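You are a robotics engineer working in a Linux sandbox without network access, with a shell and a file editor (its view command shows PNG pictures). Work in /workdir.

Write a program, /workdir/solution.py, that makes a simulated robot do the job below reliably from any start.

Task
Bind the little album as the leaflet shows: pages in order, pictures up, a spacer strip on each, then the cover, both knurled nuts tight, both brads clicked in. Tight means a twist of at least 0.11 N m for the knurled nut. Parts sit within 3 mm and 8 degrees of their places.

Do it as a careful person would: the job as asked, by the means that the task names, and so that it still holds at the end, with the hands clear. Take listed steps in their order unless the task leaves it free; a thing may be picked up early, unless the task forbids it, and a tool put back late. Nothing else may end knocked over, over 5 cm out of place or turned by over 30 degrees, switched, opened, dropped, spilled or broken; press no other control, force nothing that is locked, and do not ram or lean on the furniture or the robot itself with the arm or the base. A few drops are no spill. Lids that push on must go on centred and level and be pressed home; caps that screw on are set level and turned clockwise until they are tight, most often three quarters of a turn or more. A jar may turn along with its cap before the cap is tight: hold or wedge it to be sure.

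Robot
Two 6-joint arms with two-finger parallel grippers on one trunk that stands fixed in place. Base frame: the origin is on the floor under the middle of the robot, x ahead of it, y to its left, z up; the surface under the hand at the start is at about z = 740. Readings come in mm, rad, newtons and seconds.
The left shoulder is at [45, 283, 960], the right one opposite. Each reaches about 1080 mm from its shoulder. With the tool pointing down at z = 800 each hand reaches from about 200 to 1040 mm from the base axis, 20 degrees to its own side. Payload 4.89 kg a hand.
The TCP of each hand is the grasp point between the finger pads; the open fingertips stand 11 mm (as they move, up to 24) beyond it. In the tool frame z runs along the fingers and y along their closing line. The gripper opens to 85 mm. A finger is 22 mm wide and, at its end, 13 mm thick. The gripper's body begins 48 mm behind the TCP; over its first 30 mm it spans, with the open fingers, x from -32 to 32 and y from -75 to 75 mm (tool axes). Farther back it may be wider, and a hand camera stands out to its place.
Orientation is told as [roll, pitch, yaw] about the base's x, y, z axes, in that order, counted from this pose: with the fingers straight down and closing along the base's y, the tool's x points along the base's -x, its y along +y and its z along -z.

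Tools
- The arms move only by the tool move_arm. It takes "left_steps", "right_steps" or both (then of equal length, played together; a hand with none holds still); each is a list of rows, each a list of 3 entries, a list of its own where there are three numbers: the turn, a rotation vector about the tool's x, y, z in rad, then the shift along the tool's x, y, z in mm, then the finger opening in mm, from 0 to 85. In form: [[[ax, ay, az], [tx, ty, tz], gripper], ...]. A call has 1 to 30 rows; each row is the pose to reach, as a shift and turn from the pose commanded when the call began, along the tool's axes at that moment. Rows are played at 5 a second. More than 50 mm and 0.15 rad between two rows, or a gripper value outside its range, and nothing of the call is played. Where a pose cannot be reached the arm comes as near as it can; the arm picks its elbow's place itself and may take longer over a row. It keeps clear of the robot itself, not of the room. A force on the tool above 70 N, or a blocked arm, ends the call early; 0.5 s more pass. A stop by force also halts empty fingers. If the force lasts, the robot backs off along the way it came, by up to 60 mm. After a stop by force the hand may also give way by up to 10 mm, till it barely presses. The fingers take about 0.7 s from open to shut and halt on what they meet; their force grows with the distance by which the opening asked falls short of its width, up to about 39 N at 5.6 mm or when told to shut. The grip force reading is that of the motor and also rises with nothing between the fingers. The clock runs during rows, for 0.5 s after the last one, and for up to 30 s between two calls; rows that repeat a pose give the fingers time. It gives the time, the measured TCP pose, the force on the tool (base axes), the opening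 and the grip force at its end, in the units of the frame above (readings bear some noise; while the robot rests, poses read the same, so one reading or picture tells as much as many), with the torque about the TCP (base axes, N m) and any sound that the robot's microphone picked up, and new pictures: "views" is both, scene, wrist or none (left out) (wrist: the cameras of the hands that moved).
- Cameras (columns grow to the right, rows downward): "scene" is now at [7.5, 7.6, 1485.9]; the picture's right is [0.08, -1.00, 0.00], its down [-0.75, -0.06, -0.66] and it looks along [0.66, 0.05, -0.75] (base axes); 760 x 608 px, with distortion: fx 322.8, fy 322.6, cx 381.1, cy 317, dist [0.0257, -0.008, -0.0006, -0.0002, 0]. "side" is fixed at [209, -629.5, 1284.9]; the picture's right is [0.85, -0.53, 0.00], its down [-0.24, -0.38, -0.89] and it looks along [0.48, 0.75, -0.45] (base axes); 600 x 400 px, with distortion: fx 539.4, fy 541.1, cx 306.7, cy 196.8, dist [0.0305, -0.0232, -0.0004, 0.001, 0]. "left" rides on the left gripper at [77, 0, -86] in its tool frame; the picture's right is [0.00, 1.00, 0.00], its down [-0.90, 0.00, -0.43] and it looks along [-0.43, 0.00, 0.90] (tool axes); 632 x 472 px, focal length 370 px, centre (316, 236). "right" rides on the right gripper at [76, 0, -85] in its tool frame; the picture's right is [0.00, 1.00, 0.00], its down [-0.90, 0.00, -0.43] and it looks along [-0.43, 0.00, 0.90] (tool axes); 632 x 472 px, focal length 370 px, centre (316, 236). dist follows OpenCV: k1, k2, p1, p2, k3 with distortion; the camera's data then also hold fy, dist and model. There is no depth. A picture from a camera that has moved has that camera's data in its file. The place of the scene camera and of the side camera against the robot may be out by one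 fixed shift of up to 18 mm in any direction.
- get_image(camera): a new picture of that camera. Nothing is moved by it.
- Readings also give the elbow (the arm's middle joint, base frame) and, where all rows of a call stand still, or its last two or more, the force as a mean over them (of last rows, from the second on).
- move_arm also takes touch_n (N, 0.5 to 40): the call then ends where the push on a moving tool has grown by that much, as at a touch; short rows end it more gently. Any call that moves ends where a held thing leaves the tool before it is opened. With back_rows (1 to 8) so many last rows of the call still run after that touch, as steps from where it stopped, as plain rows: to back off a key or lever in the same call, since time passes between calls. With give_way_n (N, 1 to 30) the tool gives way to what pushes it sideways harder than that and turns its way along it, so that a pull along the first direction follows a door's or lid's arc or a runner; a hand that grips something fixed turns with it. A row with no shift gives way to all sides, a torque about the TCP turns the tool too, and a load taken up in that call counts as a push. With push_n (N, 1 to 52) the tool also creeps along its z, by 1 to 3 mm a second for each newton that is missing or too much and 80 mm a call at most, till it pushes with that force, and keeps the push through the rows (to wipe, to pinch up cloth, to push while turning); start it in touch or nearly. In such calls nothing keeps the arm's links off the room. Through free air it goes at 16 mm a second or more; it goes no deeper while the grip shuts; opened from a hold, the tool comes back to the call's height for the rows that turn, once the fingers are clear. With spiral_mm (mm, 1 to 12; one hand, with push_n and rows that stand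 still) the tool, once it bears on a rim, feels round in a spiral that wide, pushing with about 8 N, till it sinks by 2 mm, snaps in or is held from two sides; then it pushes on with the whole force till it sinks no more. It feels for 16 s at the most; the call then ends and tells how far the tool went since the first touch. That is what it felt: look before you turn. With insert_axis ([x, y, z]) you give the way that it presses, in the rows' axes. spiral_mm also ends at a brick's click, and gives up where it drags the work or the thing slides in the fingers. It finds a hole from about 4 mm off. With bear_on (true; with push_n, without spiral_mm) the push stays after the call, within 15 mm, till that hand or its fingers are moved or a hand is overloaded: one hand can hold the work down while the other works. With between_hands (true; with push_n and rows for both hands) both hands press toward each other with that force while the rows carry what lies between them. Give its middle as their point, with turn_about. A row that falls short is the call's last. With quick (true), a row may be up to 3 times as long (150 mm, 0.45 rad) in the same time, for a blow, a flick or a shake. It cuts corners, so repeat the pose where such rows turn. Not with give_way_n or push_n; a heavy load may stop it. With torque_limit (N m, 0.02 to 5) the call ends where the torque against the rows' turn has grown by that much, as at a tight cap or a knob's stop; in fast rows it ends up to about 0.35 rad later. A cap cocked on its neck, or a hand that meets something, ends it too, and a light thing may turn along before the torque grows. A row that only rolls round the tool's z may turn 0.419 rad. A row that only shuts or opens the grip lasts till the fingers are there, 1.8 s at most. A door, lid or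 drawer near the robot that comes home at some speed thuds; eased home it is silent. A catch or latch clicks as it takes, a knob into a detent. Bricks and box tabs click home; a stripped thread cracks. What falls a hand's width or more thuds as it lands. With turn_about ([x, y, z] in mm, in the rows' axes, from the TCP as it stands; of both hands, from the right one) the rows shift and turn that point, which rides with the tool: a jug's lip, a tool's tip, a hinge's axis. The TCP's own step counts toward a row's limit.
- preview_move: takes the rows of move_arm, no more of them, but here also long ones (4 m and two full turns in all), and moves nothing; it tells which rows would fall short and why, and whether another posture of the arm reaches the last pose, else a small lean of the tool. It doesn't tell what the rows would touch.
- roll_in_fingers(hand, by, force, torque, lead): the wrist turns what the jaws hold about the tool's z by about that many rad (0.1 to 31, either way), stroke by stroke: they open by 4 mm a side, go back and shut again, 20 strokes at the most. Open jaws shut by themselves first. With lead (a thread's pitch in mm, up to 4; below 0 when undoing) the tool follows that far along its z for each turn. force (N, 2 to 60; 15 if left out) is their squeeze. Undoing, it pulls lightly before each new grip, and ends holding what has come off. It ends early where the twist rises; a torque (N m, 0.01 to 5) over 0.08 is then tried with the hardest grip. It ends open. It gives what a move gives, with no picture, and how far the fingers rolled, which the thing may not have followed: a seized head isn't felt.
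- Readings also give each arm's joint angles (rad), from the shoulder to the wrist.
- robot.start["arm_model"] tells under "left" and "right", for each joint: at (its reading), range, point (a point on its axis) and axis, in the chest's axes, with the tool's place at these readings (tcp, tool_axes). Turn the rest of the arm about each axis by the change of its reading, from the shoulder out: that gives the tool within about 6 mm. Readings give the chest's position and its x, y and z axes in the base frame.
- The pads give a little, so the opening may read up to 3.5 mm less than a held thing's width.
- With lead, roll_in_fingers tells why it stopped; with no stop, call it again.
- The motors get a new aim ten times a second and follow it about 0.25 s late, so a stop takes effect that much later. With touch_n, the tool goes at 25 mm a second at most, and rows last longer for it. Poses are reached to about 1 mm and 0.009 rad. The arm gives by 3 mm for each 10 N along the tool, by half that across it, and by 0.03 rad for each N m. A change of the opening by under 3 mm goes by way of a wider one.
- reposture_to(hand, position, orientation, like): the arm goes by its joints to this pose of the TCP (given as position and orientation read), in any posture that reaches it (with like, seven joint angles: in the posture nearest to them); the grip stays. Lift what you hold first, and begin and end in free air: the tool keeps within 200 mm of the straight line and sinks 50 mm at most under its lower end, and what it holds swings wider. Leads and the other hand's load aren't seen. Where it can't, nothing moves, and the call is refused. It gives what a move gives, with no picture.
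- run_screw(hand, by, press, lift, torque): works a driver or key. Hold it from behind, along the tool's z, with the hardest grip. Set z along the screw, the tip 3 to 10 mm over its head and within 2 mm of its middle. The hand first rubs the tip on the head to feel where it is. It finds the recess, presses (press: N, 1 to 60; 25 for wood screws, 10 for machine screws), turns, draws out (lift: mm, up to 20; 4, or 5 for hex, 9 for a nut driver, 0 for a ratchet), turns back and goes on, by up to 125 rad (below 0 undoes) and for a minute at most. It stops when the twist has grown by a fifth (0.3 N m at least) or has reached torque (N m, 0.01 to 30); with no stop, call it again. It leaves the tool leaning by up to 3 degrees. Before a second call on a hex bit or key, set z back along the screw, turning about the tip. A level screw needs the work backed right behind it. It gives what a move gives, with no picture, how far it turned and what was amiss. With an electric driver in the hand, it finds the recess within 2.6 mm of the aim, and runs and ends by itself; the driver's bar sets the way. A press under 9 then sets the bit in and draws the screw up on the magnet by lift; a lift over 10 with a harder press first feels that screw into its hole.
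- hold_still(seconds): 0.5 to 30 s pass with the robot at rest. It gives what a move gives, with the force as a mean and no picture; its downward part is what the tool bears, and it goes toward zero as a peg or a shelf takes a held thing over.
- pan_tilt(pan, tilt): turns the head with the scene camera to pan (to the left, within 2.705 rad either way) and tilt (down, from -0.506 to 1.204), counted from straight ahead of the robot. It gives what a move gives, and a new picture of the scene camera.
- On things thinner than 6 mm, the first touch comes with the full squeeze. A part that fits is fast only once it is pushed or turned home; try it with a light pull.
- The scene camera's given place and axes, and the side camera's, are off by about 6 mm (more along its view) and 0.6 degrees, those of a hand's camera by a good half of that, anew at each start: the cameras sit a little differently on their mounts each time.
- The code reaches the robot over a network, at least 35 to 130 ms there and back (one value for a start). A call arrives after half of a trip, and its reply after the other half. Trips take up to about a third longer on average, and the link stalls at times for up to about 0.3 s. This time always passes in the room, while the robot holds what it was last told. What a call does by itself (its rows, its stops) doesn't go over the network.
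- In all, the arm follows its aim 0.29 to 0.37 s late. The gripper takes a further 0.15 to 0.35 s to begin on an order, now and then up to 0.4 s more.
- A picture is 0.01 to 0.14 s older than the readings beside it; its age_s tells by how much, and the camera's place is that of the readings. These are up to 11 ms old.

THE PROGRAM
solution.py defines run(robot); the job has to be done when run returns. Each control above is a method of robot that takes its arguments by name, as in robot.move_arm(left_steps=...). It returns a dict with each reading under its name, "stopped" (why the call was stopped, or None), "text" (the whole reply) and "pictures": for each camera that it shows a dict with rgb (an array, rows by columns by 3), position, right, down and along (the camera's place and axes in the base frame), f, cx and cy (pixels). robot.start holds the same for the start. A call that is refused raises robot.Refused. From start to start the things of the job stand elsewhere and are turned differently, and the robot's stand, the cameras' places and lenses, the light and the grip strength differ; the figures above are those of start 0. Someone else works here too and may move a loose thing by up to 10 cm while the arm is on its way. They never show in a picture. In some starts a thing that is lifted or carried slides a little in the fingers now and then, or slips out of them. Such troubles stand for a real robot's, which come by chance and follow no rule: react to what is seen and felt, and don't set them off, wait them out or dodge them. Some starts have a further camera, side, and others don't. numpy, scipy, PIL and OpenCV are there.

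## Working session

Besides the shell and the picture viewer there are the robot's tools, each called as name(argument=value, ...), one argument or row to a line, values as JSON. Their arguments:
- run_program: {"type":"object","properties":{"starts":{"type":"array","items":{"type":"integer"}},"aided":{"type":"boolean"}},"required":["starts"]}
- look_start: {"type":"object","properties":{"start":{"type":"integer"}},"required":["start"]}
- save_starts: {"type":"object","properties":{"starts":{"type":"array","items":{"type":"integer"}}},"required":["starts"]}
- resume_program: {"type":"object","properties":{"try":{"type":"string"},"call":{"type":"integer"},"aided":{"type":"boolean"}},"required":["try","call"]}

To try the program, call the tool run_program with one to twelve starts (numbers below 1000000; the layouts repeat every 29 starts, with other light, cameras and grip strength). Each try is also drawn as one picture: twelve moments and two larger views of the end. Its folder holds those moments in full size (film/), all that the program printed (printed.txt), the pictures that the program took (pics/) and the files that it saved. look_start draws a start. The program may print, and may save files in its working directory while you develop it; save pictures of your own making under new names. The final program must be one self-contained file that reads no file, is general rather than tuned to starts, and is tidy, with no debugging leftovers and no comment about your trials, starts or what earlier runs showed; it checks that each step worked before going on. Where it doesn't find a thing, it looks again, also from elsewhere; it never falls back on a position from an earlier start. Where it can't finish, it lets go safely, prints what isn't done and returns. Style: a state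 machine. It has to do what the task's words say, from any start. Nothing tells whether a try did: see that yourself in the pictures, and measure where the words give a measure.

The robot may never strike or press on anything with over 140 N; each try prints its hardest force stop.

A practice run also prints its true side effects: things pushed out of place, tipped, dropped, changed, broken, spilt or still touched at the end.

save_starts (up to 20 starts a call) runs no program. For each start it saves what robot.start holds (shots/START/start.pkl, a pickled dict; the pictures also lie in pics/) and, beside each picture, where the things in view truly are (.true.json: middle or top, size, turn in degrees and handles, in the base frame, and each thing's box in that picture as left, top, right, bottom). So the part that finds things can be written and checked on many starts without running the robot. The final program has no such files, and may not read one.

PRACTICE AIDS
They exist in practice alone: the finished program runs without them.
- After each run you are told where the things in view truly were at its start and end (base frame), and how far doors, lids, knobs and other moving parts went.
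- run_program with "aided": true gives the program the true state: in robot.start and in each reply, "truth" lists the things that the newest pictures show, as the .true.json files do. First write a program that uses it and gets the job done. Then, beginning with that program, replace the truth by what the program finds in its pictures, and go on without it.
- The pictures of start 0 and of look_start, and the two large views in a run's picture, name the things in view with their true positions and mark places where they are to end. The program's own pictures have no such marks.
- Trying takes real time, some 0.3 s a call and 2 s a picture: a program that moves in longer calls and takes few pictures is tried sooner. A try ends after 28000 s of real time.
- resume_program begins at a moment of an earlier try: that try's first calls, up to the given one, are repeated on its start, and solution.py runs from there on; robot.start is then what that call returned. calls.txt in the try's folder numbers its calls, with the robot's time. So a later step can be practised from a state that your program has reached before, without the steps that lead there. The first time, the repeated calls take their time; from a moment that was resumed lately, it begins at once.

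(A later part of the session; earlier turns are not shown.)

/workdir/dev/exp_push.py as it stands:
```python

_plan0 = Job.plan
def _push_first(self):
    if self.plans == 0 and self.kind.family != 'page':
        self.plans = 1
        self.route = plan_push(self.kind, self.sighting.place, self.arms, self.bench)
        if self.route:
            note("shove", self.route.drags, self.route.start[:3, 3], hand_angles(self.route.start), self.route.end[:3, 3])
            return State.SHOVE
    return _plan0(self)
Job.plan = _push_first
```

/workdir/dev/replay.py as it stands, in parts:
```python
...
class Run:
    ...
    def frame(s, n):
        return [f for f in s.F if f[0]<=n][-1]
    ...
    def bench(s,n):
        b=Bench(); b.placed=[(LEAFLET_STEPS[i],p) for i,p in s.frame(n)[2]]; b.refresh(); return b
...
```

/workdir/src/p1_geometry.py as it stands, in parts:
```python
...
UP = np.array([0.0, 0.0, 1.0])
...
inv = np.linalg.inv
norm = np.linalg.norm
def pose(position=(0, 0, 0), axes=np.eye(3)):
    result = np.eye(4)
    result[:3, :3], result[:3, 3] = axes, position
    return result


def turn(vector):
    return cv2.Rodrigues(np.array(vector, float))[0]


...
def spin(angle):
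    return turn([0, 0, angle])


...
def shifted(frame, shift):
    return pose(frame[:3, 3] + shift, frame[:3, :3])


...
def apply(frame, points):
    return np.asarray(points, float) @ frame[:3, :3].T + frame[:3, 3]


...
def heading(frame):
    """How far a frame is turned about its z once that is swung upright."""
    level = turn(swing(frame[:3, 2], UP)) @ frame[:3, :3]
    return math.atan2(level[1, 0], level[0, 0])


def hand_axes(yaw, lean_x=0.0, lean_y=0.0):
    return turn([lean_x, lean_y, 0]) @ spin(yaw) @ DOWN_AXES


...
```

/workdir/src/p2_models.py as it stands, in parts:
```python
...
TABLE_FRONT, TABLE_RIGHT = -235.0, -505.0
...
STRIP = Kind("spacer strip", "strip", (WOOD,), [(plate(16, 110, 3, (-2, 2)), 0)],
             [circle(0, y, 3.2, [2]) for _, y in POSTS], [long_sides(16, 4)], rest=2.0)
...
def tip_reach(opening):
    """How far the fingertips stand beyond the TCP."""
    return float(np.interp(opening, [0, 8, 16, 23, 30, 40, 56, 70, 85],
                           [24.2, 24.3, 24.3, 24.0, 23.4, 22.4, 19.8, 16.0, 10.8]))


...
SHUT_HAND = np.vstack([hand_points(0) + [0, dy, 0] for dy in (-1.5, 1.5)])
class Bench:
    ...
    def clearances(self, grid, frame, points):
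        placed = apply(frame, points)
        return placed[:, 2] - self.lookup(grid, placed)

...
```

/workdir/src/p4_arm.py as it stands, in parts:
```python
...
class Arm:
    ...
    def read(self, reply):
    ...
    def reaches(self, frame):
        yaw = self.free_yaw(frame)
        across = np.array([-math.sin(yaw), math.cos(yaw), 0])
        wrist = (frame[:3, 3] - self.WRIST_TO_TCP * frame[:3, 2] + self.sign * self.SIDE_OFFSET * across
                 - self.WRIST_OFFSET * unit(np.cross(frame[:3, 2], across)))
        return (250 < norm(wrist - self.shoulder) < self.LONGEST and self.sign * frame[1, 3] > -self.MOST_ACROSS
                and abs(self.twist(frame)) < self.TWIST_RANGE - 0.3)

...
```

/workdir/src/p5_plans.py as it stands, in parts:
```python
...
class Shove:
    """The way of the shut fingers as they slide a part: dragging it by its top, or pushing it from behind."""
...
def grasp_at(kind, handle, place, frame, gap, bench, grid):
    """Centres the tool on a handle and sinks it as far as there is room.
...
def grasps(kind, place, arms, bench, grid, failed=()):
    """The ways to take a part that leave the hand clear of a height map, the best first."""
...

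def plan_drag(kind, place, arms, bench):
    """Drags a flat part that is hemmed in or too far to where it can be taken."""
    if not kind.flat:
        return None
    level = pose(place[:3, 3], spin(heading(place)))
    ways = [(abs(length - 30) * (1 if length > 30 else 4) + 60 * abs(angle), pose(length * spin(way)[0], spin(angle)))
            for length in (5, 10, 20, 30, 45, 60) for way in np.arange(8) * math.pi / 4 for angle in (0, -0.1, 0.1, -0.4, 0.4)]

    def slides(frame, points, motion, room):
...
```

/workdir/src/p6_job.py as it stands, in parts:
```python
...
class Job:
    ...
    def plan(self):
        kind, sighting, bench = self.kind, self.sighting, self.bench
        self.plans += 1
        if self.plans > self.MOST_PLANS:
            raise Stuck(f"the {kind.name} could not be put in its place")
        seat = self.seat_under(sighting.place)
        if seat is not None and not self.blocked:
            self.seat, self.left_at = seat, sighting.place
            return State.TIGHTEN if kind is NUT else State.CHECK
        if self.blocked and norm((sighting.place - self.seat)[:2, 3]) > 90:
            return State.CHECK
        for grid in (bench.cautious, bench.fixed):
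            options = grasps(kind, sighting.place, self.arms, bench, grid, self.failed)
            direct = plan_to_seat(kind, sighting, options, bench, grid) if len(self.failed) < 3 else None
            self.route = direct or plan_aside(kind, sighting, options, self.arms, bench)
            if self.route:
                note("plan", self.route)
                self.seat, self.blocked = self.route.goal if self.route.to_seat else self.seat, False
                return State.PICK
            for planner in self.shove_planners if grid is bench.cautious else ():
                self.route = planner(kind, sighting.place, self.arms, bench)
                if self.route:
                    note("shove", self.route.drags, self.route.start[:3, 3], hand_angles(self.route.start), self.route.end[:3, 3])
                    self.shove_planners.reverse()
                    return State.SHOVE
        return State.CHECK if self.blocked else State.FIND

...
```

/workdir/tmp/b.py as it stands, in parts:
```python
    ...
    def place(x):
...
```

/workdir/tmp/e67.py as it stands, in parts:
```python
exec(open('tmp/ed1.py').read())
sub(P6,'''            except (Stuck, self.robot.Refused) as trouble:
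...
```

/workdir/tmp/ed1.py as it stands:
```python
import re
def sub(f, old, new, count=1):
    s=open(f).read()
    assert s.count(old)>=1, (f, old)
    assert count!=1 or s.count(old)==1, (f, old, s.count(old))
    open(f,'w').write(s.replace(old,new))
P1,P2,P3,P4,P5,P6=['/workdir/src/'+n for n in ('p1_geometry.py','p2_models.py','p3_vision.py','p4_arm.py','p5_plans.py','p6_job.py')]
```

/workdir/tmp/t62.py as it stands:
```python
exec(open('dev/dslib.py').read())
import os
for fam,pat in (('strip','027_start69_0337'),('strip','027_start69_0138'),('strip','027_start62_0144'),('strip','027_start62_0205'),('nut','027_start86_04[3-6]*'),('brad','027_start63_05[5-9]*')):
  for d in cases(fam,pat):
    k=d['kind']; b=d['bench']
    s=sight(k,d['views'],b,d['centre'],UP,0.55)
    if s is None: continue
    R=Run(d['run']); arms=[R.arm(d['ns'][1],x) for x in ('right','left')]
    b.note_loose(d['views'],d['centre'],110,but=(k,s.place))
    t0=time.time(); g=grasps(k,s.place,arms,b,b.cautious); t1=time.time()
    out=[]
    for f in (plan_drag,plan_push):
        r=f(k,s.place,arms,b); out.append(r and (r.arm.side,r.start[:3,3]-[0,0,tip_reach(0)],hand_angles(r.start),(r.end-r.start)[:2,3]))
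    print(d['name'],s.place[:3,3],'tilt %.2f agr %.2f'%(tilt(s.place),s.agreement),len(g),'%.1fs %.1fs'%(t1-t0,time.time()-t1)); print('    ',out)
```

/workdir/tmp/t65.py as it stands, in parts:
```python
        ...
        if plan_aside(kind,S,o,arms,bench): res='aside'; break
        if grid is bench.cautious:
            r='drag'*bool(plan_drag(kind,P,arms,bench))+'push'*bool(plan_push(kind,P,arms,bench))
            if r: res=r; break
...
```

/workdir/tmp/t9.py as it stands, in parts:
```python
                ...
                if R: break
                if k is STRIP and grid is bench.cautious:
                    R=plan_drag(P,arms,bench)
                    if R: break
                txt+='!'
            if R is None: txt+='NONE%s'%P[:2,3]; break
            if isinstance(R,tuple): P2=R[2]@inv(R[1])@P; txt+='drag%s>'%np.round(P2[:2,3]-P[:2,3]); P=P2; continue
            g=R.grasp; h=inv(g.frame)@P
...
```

```bash
cd /workdir; cat > tmp/e68.py <<'EOF'
exec(open('tmp/ed1.py').read())
s=open(P5).read()
i=s.index('def plan_drag(')
s=s[:i]+'''def sliding(frame, place, motion):
    """The poses that a frame goes through as it rides on a part that slides by a motion, told in the part's level frame."""
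    level = pose(place[:3, 3], spin(heading(place)))
    shares = np.linspace(0, 1, math.ceil(norm(motion[:3, 3]) / 5) + 3)
    return [level @ pose(share * motion[:3, 3], spin(share * heading(motion))) @ inv(level) @ frame for share in shares]


def can_slide(kind, place, motion, bench, grid):
    """Whether a part stays on the table and meets nothing on its way but what it lies against already."""
    way = sliding(place, place, motion)
    blocked = np.array([bench.clearances(grid, step, kind.skin * [0.7, 0.95, 0.5]) < -1 for step in way])
    return way[-1][0, 3] > TABLE_FRONT + (7 if kind.flat else 25) and not (blocked & ~blocked[0]).any()


def room_for_shove(way, bench, grid):
    return min(bench.clearances(grid, frame, SHUT_HAND).min() for frame in way)


def shove_along(way, arms, drags):
    arm = next((arm for arm in arms if all(arm.reaches(shifted(frame, 30 * UP)) for frame in (way[0], way[-1]))), None)
    return arm and Shove(arm, way[0], way[-1], drags)


def plan_drag(kind, place, arms, bench, grid):
    """Drags a flat part that is hemmed in or too far to where it can be taken."""
    def can_be_taken(end):
        for yaw, offset in itertools.product((-math.pi / 2, math.pi / 2), (0, -20, 20, -40, 40)):
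            start = pose(end[:3, 3] + offset * end[:3, 1], hand_axes(heading(end) + yaw))
            fit = grasp_at(kind, kind.handles[0], end, start, 4.5, bench, grid)
            if fit and any(arm.reaches(shifted(fit[0], 50 * UP)) for arm in arms):
                return True
        return False

    level = pose(place[:3, 3], spin(heading(place)))
    motions = [(abs(length - 30) * (1 if length > 30 else 4) + 60 * abs(angle), pose(length * spin(way)[0], spin(angle)))
               for length in (5, 10, 20, 30, 45, 60) for way in np.arange(8) * math.pi / 4 for angle in (0, -0.1, 0.1, -0.4, 0.4)]
    for _, motion in sorted(motions, key=lambda pair: pair[0]) if kind.flat else ():
        if not can_slide(kind, place, motion, bench, grid) or not can_be_taken(level @ motion):
            continue
        for lean, aside, side in itertools.product((0, 0.3, 0.5), (0, -4, 4, -8, 8), (-1, 1)):
            axes = hand_axes(heading(level) + (side + (lean > 0)) * math.pi / 2) @ turn([0, lean, 0])
            contact = [11 * np.sign(-axes[2, 0]) if lean else 0, 0, tip_reach(0)]
            way = sliding(pose(apply(level, [aside, 0, kind.rest]) - axes @ contact, axes), place, motion)
            route = shove_along(way, arms, drags=True)
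            if route and room_for_shove(way, bench, grid) > 1:
                return route
    return None


def plan_push(kind, place, arms, bench, grid):
    """Pushes a part that is hemmed in along a free lane to where it can be taken."""
    def from_behind(lane, motion):
        body = apply(inv(lane) @ place, kind.points)
        for lean, aside, quarter in itertools.product((0, 0.12, 0.25), (0, -4, 4, -8, 8, -12, 12), (1, -1, 0, 2)):
            ahead = body[abs(body[:, 1] - aside) < (9 if quarter % 2 else 6)]
            if len(ahead) > 0.1 * len(body):
                rear = ahead[ahead[:, 0] < ahead[:, 0].min() + 8]
                tip = apply(lane, [rear[:, 0].min() - 16, aside, rear[:, 2].min()])
                start = pose(tip, hand_axes(heading(lane) + quarter * math.pi / 2, 0, -lean)) @ pose(-tip_reach(0) * UP)
                lift = max(0.0, 0.9 - room_for_shove(sliding(start, place, motion), bench, grid))
                route = shove_along(sliding(shifted(start, lift * UP), place, motion), arms, drags=False)
                if route and lift < np.ptp(rear[:, 2]) - (2.2 if kind.flat else 6):
                    return route
        return None

    ways = np.r_[heading(place) + np.arange(4 * kind.flat) * math.pi / 2, np.arange(8) * math.pi / 4]
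    for length, way in itertools.product((35, 50, 20, 70, 90), ways):
        along = spin(way - heading(place))[:, 0]
        if can_slide(kind, place, pose(length * along), bench, grid):
            route = from_behind(pose([*place[:2, 3], 0], spin(way)), pose((length + 5) * along))
            if route and grasps(kind, shifted(place, length * spin(way)[:, 0]), arms, bench, grid):
                return route
    return None


'''
open(P5,'w').write(s)
sub(P6,'''            for planner in self.shove_planners if grid is bench.cautious else ():
                self.route = planner(kind, sighting.place, self.arms, bench)
''','''            for planner in self.shove_planners:
                self.route = planner(kind, sighting.place, self.arms, bench, grid)
''')
sub('dev/exp_push.py','self.arms, self.bench)','self.arms, self.bench, self.bench.cautious)')
sub('tmp/t62.py','r=f(k,s.place,arms,b)','r=f(k,s.place,arms,b,b.cautious)')
sub('tmp/t62.py',"('brad','027_start63_05[5-9]*')","('brad','027_start63_055*'),('strip','028_start67_02[7-9]*'),('strip','028_start69_0[23][0-29]*')")
sub('tmp/t65.py',"        if grid is bench.cautious:\n","        if 1:\n")
s=open('tmp/t65.py').read().replace('P,arms,bench))','P,arms,bench,grid))'); open('tmp/t65.py','w').write(s)
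sub('tmp/t9.py','''                if k is STRIP and grid is bench.cautious:
                    R=plan_drag(P,arms,bench)
                    if R: break
''','''                R=plan_drag(k,P,arms,bench,grid) or plan_push(k,P,arms,bench,grid)
                if R: break
''')
sub('tmp/t9.py',"if isinstance(R,tuple): P2=R[2]@inv(R[1])@P; txt+='drag%s>'%","if isinstance(R,Shove): P2=R.end@inv(R.start)@P; txt+=('drag' if R.drags else 'push')+'%s>'%")
EOF
python tmp/e68.py; python tmp/t62.py;  grep "seen\|plan\|survey sp\|before\|shove" runs/028_start69/log.txt | tail -22 | cut -c1-190
```

```text
027_start69_0337 [-39.09   3.67  11.18] tilt 0.97 agr 0.96 0 0.6s 0.6s
     [('right', array([-47.05,   2.84,  13.18]), array([-1.47,  0.  ,  0.  ]), array([-18.89, -23.3 ])), ('right', array([-39.65, -67.92,   9.3 ]), array([0.1, 0. , 0. ]), array([-4.16, 39.78]))]
027_start69_0138 [-37.92   3.36   9.82] tilt 0.82 agr 0.97 0 0.3s 0.7s
     [('right', array([-45.89,   2.69,  11.82]), array([-1.49,  0.  ,  0.  ]), array([-19.35, -22.93])), ('right', array([-39.89, -68.17,   5.6 ]), array([0.08, 0.  , 0.  ]), array([-3.37, 39.86]))]
027_start62_0144 [ 43.63 -10.39   6.7 ] tilt 0.00 agr 0.96 0 0.3s 0.7s
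     [('right', array([ 43.63, -10.39,   8.7 ]), array([-1.58,  0.  ,  0.  ]), array([30.  , -0.15])), ('right', array([ 43.27, -81.39,   5.6 ]), array([-0.01,  0.  ,  0.  ]), array([ 0.2, 40. ]))]
027_start62_0205 [46.6  -9.64  2.  ] tilt 0.00 agr 0.97 0 0.4s 0.9s
     [('right', array([54.6 , -9.64,  4.  ]), array([-1.57,  0.  ,  0.  ]), array([30.  , -0.02])), ('right', array([ 50.56, -80.64,   0.9 ]), array([-0.,  0.,  0.]), array([ 0.02, 40.  ]))]
027_start86_0433 [  9.05 -74.07  12.16] tilt 1.43 agr 0.85 0 0.2s 2.0s
     [None, ('right', array([ 32.83, -74.07,  15.9 ]), array([-1.57,  0.  ,  0.  ]), array([-55.,   0.]))]
027_start86_0443 [  8.68 -74.55  13.1 ] tilt 1.56 agr 0.78 0 0.2s 2.1s
     [None, ('right', array([ 31.27, -74.55,  15.9 ]), array([-1.57,  0.  ,  0.  ]), array([-55.,   0.]))]
027_start86_0453 [  8.89 -73.87  10.9 ] tilt 1.56 agr 0.68 0 0.2s 1.9s
     [None, ('right', array([ 31.41, -73.87,  15.9 ]), array([-1.57,  0.  ,  0.  ]), array([-55.,   0.]))]
027_start86_0463 [  8.81 -74.2   12.04] tilt 1.45 agr 0.86 0 0.2s 2.6s
     [None, ('right', array([ 32.33, -74.2 ,  15.9 ]), array([-1.57,  0.  ,  0.  ]), array([-55.,   0.]))]
027_start63_0556 [ 51.77 -33.47   7.16] tilt 0.51 agr 0.93 0 0.5s 2.5s
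     [None, ('right', array([55.77, -6.42,  0.9 ]), array([-0.,  0.,  0.]), array([ -0., -40.]))]
027_start63_0558 [ 50.06 -33.59   9.36] tilt 0.57 agr 0.95 0 0.6s 2.8s
     [None, ('right', array([54.06, -6.48,  0.9 ]), array([-0.,  0.,  0.]), array([ -0., -40.]))]
028_start67_0270 [ 140.48 -292.32   -7.  ] tilt 0.00 agr 0.90 0 0.4s 14.0s
     [None, None]
028_start67_0272 [ 139.86 -292.51   -7.  ] tilt 0.00 agr 0.86 0 0.3s 14.8s
     [None, None]
028_start67_0284 [ 139.78 -292.23   -7.  ] tilt 0.00 agr 0.89 0 0.4s 12.8s
     [None, None]
028_start67_0296 [ 140.04 -292.36   -7.  ] tilt 0.00 agr 0.85 0 0.5s 15.7s
     [None, None]
028_start69_0207 [ 117.39 -313.16    2.  ] tilt 0.00 agr 0.94 190 1.2s 1.7s
     [('right', array([ 109.95, -316.09,    4.  ]), array([-1.2,  0. ,  0. ]), array([ 27.51, -11.96])), ('right', array([ 143.41, -379.22,    0.9 ]), array([0.38, 0.  , 0.  ]), array([-14.66,  37.22]))]
028_start69_0216 [ 134.4  -299.65   -7.  ] tilt 0.00 agr 0.95 0 0.7s 10.9s
     [('right', array([ 142.4 , -299.64,   -5.  ]), array([-1.57,  0.  ,  0.  ]), array([  0.04, -45.  ])), None]
028_start69_0219 [ 134.35 -299.61   -7.  ] tilt 0.00 agr 0.93 0 0.3s 13.8s
     [('right', array([ 142.35, -299.62,   -5.  ]), array([-1.57,  0.  ,  0.  ]), array([ -0.06, -45.  ])), None]
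028_start69_0221 [ -51.47 -392.87   -2.51] tilt 0.39 agr 0.91 130 0.6s 0.7s
     [('right', array([ -51.47, -392.87,   -0.51]), array([0.63, 0.  , 0.  ]), array([29.64, -4.63])), ('right', array([   5.94, -350.98,    0.9 ]), array([-0.94,  0.  ,  0.  ]), array([-32.31, -23.58]))]
028_start69_0308 [ 134.44 -299.73   -7.  ] tilt 0.00 agr 0.95 0 0.8s 12.5s
     [('right', array([ 142.44, -299.73,   -5.  ]), array([-1.57,  0.  ,  0.  ]), array([ -0.01, -45.  ])), None]
028_start69_0318 [ 134.51 -299.51   -7.  ] tilt 0.00 agr 0.93 0 0.3s 12.4s
     [('right', array([ 142.51, -299.52,   -5.  ]), array([-1.57,  0.  ,  0.  ]), array([ -0.03, -45.  ])), None]
028_start69_0328 [ 134.85 -299.73   -4.98] tilt 0.47 agr 0.95 0 0.5s 6.3s
     [None, None]
 * seen spacer strip at [  -9.89 -301.      2.  ] yaw 2.37 tilt 0.00 level True agr 0.98
 * plan right at [  -9.89 -301.     24.44] ang [0.79 0.   0.  ] w 16.0 open 28.0 cost 0.4 -> seat [20.   0.  31.5] yaw 3.14 tilt 0.00
 * before [0.11 0.03 0.  ] 0.000 0.992
 * seen spacer strip at [ 13.96 -77.09  25.81] yaw 2.94 tilt 0.15 level False agr 1.00
 * seen spacer strip at [ 10.71 -92.08  19.23] yaw 2.96 tilt 0.33 level False agr 0.98
 * plan right at [  9.51 -98.08  37.73] ang [ 1.37  0.31 -0.06] w 16.3 open 28.3 cost 0.7 -> ASIDE [   0.   -150.      5.15] yaw -2.05 tilt 0.10
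 * before [ 0.31 -0.08  0.  ] 0.001 0.986
 * seen spacer strip at [  -0.19 -149.62    2.  ] yaw 1.09 tilt 0.00 level True agr 0.97
 * plan right at [  -0.19 -149.62   24.44] ang [-0.48  0.    0.  ] w 16.0 open 28.0 cost 0.5 -> seat [20.   0.  31.5] yaw 0.00 tilt 0.00
 * before [ 0.23 -0.09  0.  ] 0.001 0.993
 * seen purple page at [-32.32 152.6   10.6 ] yaw 0.00 tilt 0.00 level True agr 0.98
 * plan left at [-32.32 152.6   26.8 ] ang [-1.57  0.    0.  ] w 56.0 open 68.0 cost 0.4 -> seat [ 0.   0.  35.1] yaw 0.00 tilt 0.00
 * before [-0.1  -0.33  0.  ] 0.001 0.975
 * seen spacer strip None
 * survey spacer strip [(0.94, array([ 134., -300.]))]
 * seen spacer strip at [ 134.44 -299.73   -7.  ] yaw -0.00 tilt 0.00 level True agr 0.95
 * survey spacer strip [(0.94, array([ 136., -300.]))]
 * seen spacer strip at [ 134.5  -299.52   -7.  ] yaw -0.00 tilt 0.00 level True agr 0.93
 * survey spacer strip [(0.93, array([ 134., -300.]))]
 * seen spacer strip at [ 134.85 -299.73   -4.98] yaw 0.01 tilt 0.47 level False agr 0.95
 * survey spacer strip [(0.94, array([ 132., -300.]))]
 * seen spacer strip at [ 134.75 -299.78   -7.  ] yaw -0.00 tilt 0.00 level True agr 0.94
```

```bash
cd /workdir && ls && ls src dev tmp | head -150 && wc -l src/*.py && cat dev/build.sh
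```

```text
__pycache__
dev
pics
runs
shots
solution.py
src
start0
tmp
dev:
bak1
bak2
bak3
brief.py
build.sh
collect.py
dslib.py
e1.py
e10.py
e2.py
e3.py
e4.py
e5.py
e6.py
e7.py
e8.py
e9.py
exp_flip.py
exp_ladder.py
exp_push.py
lib0.py
lm.py
mont.py
odd.sh
off.py
par.sh
rec.py
replay.py
vis0.py

src:
dev_record.py
p1_geometry.py
p2_models.py
p3_vision.py
p4_arm.py
p5_plans.py
p6_job.py

tmp:
a.py
a.txt
a1.py
a2.py
a3.py
a4.py
a5.py
b.py
b.txt
c.py
c0left.png
c4left.png
c4right.png
cal.pkl
cal0.py
cal1.py
cal2.pkl
col.py
collect.py
d.py
ds
e.py
e1.py
e2.py
e60.py
e61.py
e62.py
e63.py
e64.py
e65.py
e66.py
e67.py
e68.py
ed1.py
l.py
m.png
m2.png
mkdata.py
nutlib.py
o0
o1
o1.txt
o2.txt
r.py
summ.py
summ.txt
summ2.py
t1.py
t10.py
t2.py
t20.py
t21.py
t22.py
t23.py
t24.py
t25.py
t26.py
t3.py
t30.py
t31.py
t32.py
t33.py
t4.py
t5.py
t6.py
t60.py
t61.py
t62.py
t63.py
t64.py
t65.py
t66.py
t7.py
t8.py
t9.py
   88 src/dev_record.py
   98 src/p1_geometry.py
  300 src/p2_models.py
  451 src/p3_vision.py
  186 src/p4_arm.py
  282 src/p5_plans.py
  498 src/p6_job.py
 1903 total
cd /workdir; cat src/p[1-9]*.py src/dev_record.py > solution.py
[ -n "$1" ] && sed -i "s/^DROP = {}/DROP = $1/" solution.py
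[ -n "$2" ] && sed -i "s/^TEST = None/TEST = $2/" solution.py
python -c "import solution" && rm -f log.txt; wc -l solution.py
```

```bash
cd /workdir && cat src/p5_plans.py
```

```text
# ---------------------------------------------------------------------------
# Planning how to take a part and where to put it
# ---------------------------------------------------------------------------

STEEPEST_LEAN, WIDEST = 0.8, 85.0
LEAN_AT_ALBUM = {"page": 0.22, "strip": 0.22, "nut": 0.02, "brad": 0.45}
MOST_OFF_MIDDLE = {"page": 24, "strip": 24, "nut": 1, "brad": 6}


@dataclass
class Grasp:
    """The tool's pose on a part, the part's width between the pads and the opening to come down with."""
    arm: Arm
    handle: Handle
    frame: np.ndarray
    width: float
    opening: float
    cost: float


@dataclass
class Plan:
    """A grasp and the pose to bring the part to: its seat, or a clear spot to take it from again."""
    grasp: Grasp
    goal: np.ndarray
    to_seat: bool


@dataclass
class Shove:
    """The way of the shut fingers as they slide a part: dragging it by its top, or pushing it from behind."""
    arm: Arm
    start: np.ndarray
    end: np.ndarray
    drags: bool


def lean_of(frame):
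    return math.pi - tilt(frame)


def closing_axes(kind, handle, place):
    """Directions along which the fingers may shut on a part, each with a cost."""
    if kind.flat:
        own, level = place[:3, handle.axis], unit(np.cross(place[:3, 1], UP))
        axes = [(level, 0.0)] if kind is STRIP else [(own, 1.5 * handle.raised + 4 * handle.axis)]
        if kind is not STRIP and not handle.raised and abs(own[2]) > 0.06:
            axes += [(unit(own + level), 8.0), (level, 10.0)]
        return [(side * axis, cost) for axis, cost in axes for side in (-1, 1)]
    count = 12 if kind is BRAD else 24
    axes = [(place[:3, :3] @ spin(k * 2 * math.pi / count)[0], 2.0 * (kind is BRAD and k % 2)) for k in range(count)]
    if abs(place[2, 2]) < 0.98:
        axes += [(side * unit(np.cross(place[:3, 2], UP)), 3.0 * (kind is BRAD)) for side in (-1, 1)]
    return [(axis, cost + 4 * abs(axis[2])) for axis, cost in axes if abs(axis[2]) < 0.38]


def approaches(kind, handle, place):
    """The tool's axes for each way of coming down on a part, with a cost."""
    for across, cost in closing_axes(kind, handle, place):
        down = unit(across * across[2] - UP)
        upright = np.c_[np.cross(across, down), across, down]
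        if kind.flat:
            along = place[:3, 1 - handle.axis] @ upright
            square = math.atan(-along[2] / along[0])
            leans = square + np.array([0, -0.1, 0.1, -0.2, 0.2, -0.35, 0.35, -0.55, 0.55])
        else:
            normal = -place[:3, 2] @ upright
            square = math.atan2(normal[0], normal[2])
            leans = np.r_[square + np.array([0, -0.2, 0.2, -0.4, 0.4]), [-0.75, -0.4, 0, 0.4, 0.75] if abs(square) > 0.2 else []]
        for lean in leans:
            axes = upright @ turn([0, lean, 0])
            if lean_of(axes) < STEEPEST_LEAN:
                yield axes, cost + (12 if kind.flat else 5) * min(abs(lean - square), 0.6) + 0.5 * abs(lean)


def grasp_at(kind, handle, place, frame, gap, bench, grid):
    """Centres the tool on a handle and sinks it as far as there is room.

    Returns its pose, the handle's width and how far the pads reach over their contacts, or None."""
    skin = apply(inv(frame) @ place, handle.skin)
    between = abs(skin[:, 0]) < 10.5
    skin, foot = skin[between], skin[between & (handle.skin[:, 2] == handle.skin[:, 2].min())]
    if len(skin) < 6 or (handle.raised and len(foot) < 12):
        return None
    low, high = skin[:, 1].min(), skin[:, 1].max()
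    width, deepest = high - low, (foot[:, 2].min() if handle.raised else skin[:, 2].max()) - handle.spare
    if not kind.flat and width < 17:
        return None
    frame = frame @ pose([0, (low + high) / 2, deepest - tip_reach(width - 2 * (not kind.flat))])
    points = hand_points(min(width + 2 * gap, WIDEST), width)
    back = max(0.0, 0.2 - bench.clearances(grid, frame, points).min()) / -frame[2, 2]
    frame = frame @ pose([0, 0, -back])
    overlap = deepest - back - max(skin[abs(skin[:, 1] - side) < 0.5, 2].min() for side in (low, high))
    least = 4.0 if not kind.flat else 1.2 if kind is STRIP and abs(place[2, 0]) > 0.3 else 2.7
    if overlap < least or bench.clearances(grid, frame, points).min() < 0.1:
        return None
    return frame, width, overlap


def alike(frame, other):
    return norm(frame[:3, 3] - other[:3, 3]) < 9 and abs(frame[:3, 1] @ other[:3, 1]) > 0.9 and frame[:3, 2] @ other[:3, 2] > 0.97


def grasps(kind, place, arms, bench, grid, failed=()):
    """The ways to take a part that leave the hand clear of a height map, the best first."""
    found = []
    offsets = [0, -7, 7, -14, 14, -21, 21, -30, 30, -40, 40] if kind.flat else [0, -5, 5]
    ways = [(handle, *approach) for handle in kind.handles for approach in approaches(kind, handle, place)]
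    for (handle, axes, cost), offset in itertools.product(ways, offsets):
        middle = apply(place, handle.skin.mean(axis=0) * kind.flat)
        for gap in (6.0, 3.0):
            fit = grasp_at(kind, handle, place, pose(middle + offset * axes[:, 0], axes), gap, bench, grid)
            if fit:
                frame, width, overlap = fit
                opening = min(width + 2 * gap, WIDEST)
                wider = np.vstack([hand_points(opening + 5) + [dx, 0, 0] for dx in (-3, 3)])
                total = (cost + abs(offset) * (0.1 if kind.flat else 0.6) + 0.5 * (6 - gap)
                         + (4 * max(0.0, 3.7 - overlap) if kind.flat else max(0.0, 7 - overlap))
                         + 3 * (bench.clearances(grid, frame, wider).min() < -1)
                         + 6 * sum(alike(frame, old) for old in failed))
                found += [Grasp(arm, handle, frame, width, opening, total + effort(arm, arm.aim, frame))
                          for arm in arms if arm.reaches(shifted(frame, 30 * UP))]
                break
    return sorted(found, key=lambda grasp: grasp.cost)


def effort(arm, start, end):
    return norm(end[:3, 3] - start[:3, 3]) / 300 + 0.3 * abs(arm.twist(end) - arm.twist(start))


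def release_lift(bench, grid, frame, width):
    """How far above a pose the hand has to stop so that it can open."""
    return max(0.0, 0.5 - bench.clearances(grid, frame, hand_points(width + 8, width + 2)).min())


def can_seat(kind, grasp, held, seat, bench, grid):
    """Whether a part that lies like this in the fingers can be brought to a seat and let go there."""
    frame = seat @ inv(held)
    hover = shifted(frame, UP * (POST_TOP + 8 + kind.rest - seat[2, 3]))
    return (lean_of(frame) < LEAN_AT_ALBUM[kind.family] and abs(held[0, 3]) < MOST_OFF_MIDDLE[kind.family]
            and (kind is BRAD or abs(held[1, 2]) < 0.03) and grasp.arm.reaches(hover)
            and release_lift(bench, grid, frame, grasp.width) < (8 if kind.flat else 0.1))


def plan_to_seat(kind, sighting, options, bench, grid):
    """Straight to the album, which needs a part whose lie in the fingers can be trusted."""
    if not sighting.level and kind in (STRIP, NUT):
        return None
    pairs = [(grasp, inv(grasp.frame) @ sighting.place, seat) for grasp in options[:300] for seat in bench.seats(kind)]
    for grasp, held, seat in sorted(pairs, key=lambda pair: pair[0].cost + effort(pair[0].arm, pair[0].frame, pair[2] @ inv(pair[1]))):
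        if can_seat(kind, grasp, held, seat, bench, grid):
            return Plan(grasp, seat, True)
    return None


def righted(kind, held, yaw):
    """The tool's axes that bring a held part as near to level as leaning about the closing line can."""
    if kind.flat:
        along = held[:3, np.argmax(abs(held[0, :2]))]
        lean = math.atan(along[2] / along[0])
    else:
        lean = math.atan2(held[0, 2], -held[2, 2])
    return hand_axes(yaw) @ turn([0, np.clip(lean, -0.75, 0.75), 0])


def clear_spots(kind, near, arms, bench):
    """Spots on the felt, in reach of an arm that can work at the album, the handiest first, and the room around them."""
    room = cv2.distanceTransform(np.uint8((bench.cautious == 0) & (bench.floor == 0)), cv2.DIST_L2, 5)
    seat = bench.seats(kind)[0][:3, 3]
    placers = [arm for arm in arms if arm.reaches_down(*seat[:2], 130)] or [min(arms, key=lambda arm: norm(arm.shoulder - seat))]
    spots = corners(np.arange(-170, 91, 10), np.arange(-330, 331, 10), [0])
    space = bench.lookup(room, spots)
    costs = norm(spots - near[:3, 3], axis=1) + 0.5 * norm(spots, axis=1) - 5 * np.minimum(space, 50)
    enough = kind.skin[:, 0].max() + (10 if kind.family == "page" else 22)
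    return [spots[k] for k in np.argsort(costs) if space[k] > enough
            and any(arm.reaches_down(spots[k, 0] + 15, spots[k, 1]) for arm in placers)], room


def aside_goal(kind, arm, held, width, spots, room, bench):
    """The pose in which to let go of a held part at one of these spots, or None."""
    for spot, change in itertools.product(spots, np.array([0, 1, -1, 2, -2, 3, -3]) * math.pi / 6):
        axes = righted(kind, held, hand_angles(arm.aim)[0] + change)
        goal = pose(spot, axes @ held[:3, :3])
        points = apply(goal, kind.points)
        if bench.lookup(room, points).min() > 7:
            goal = shifted(goal, -UP * points[:, 2].min())
            frame = goal @ inv(held)
            lift = release_lift(bench, bench.cautious, frame, width)
            if arm.reaches(shifted(frame, 40 * UP)) and lift < 8:
                return shifted(goal, UP * lift)
    return None


def plan_aside(kind, sighting, options, arms, bench):
    """To a clear spot, where the part comes to lie level and in reach."""
    def cost(grasp):
        held = inv(grasp.frame) @ sighting.place
        return grasp.cost + (0 if kind.flat else 12 * max(0.0, tilt(righted(kind, held, 0) @ held[:3, :3]) - 0.3))

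    spots, room = clear_spots(kind, sighting.place, arms, bench)
    for grasp in sorted(options, key=cost)[:12]:
        goal = aside_goal(kind, grasp.arm, inv(grasp.frame) @ sighting.place, grasp.width, spots[:150], room, bench)
        if goal is not None:
            return Plan(grasp, goal, False)
    return None


def sliding(frame, place, motion):
    """The poses that a frame goes through as it rides on a part that slides by a motion, told in the part's level frame."""
    level = pose(place[:3, 3], spin(heading(place)))
    shares = np.linspace(0, 1, math.ceil(norm(motion[:3, 3]) / 5) + 3)
    return [level @ pose(share * motion[:3, 3], spin(share * heading(motion))) @ inv(level) @ frame for share in shares]


def can_slide(kind, place, motion, bench, grid):
    """Whether a part stays on the table and meets nothing on its way but what it lies against already."""
    way = sliding(place, place, motion)
    blocked = np.array([bench.clearances(grid, step, kind.skin * [0.7, 0.95, 0.5]) < -1 for step in way])
    return way[-1][0, 3] > TABLE_FRONT + (7 if kind.flat else 25) and not (blocked & ~blocked[0]).any()


def room_for_shove(way, bench, grid):
    return min(bench.clearances(grid, frame, SHUT_HAND).min() for frame in way)


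def shove_along(way, arms, drags):
    arm = next((arm for arm in arms if all(arm.reaches(shifted(frame, 30 * UP)) for frame in (way[0], way[-1]))), None)
    return arm and Shove(arm, way[0], way[-1], drags)


def plan_drag(kind, place, arms, bench, grid):
    """Drags a flat part that is hemmed in or too far to where it can be taken."""
    def can_be_taken(end):
        for yaw, offset in itertools.product((-math.pi / 2, math.pi / 2), (0, -20, 20, -40, 40)):
            start = pose(end[:3, 3] + offset * end[:3, 1], hand_axes(heading(end) + yaw))
            fit = grasp_at(kind, kind.handles[0], end, start, 4.5, bench, grid)
            if fit and any(arm.reaches(shifted(fit[0], 50 * UP)) for arm in arms):
                return True
        return False

    level = pose(place[:3, 3], spin(heading(place)))
    motions = [(abs(length - 30) * (1 if length > 30 else 4) + 60 * abs(angle), pose(length * spin(way)[0], spin(angle)))
               for length in (5, 10, 20, 30, 45, 60) for way in np.arange(8) * math.pi / 4 for angle in (0, -0.1, 0.1, -0.4, 0.4)]
    for _, motion in sorted(motions, key=lambda pair: pair[0]) if kind.flat else ():
        if not can_slide(kind, place, motion, bench, grid) or not can_be_taken(level @ motion):
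            continue
        for lean, aside, side in itertools.product((0, 0.3, 0.5), (0, -4, 4, -8, 8), (-1, 1)):
            axes = hand_axes(heading(level) + (side + (lean > 0)) * math.pi / 2) @ turn([0, lean, 0])
            contact = [11 * np.sign(-axes[2, 0]) if lean else 0, 0, tip_reach(0)]
            way = sliding(pose(apply(level, [aside, 0, kind.rest]) - axes @ contact, axes), place, motion)
            route = shove_along(way, arms, drags=True)
            if route and room_for_shove(way, bench, grid) > 1:
                return route
    return None


def plan_push(kind, place, arms, bench, grid):
    """Pushes a part that is hemmed in along a free lane to where it can be taken."""
    def from_behind(lane, motion):
        body = apply(inv(lane) @ place, kind.points)
        for lean, aside, quarter in itertools.product((0, 0.12, 0.25), (0, -4, 4, -8, 8, -12, 12), (1, -1, 0, 2)):
            ahead = body[abs(body[:, 1] - aside) < (9 if quarter % 2 else 6)]
            if len(ahead) > 0.1 * len(body):
                rear = ahead[ahead[:, 0] < ahead[:, 0].min() + 8]
                tip = apply(lane, [rear[:, 0].min() - 16, aside, rear[:, 2].min()])
                start = pose(tip, hand_axes(heading(lane) + quarter * math.pi / 2, 0, -lean)) @ pose(-tip_reach(0) * UP)
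                lift = max(0.0, 0.9 - room_for_shove(sliding(start, place, motion), bench, grid))
                route = shove_along(sliding(shifted(start, lift * UP), place, motion), arms, drags=False)
                if route and lift < np.ptp(rear[:, 2]) - (2.2 if kind.flat else 6):
                    return route
        return None

    ways = np.r_[heading(place) + np.arange(4 * kind.flat) * math.pi / 2, np.arange(8) * math.pi / 4]
    for length, way in itertools.product((35, 50, 20, 70, 90), ways):
        along = spin(way - heading(place))[:, 0]
        if can_slide(kind, place, pose(length * along), bench, grid):
            route = from_behind(pose([*place[:2, 3], 0], spin(way)), pose((length + 5) * along))
            if route and grasps(kind, shifted(place, length * spin(way)[:, 0]), arms, bench, grid):
                return route
    return None
```

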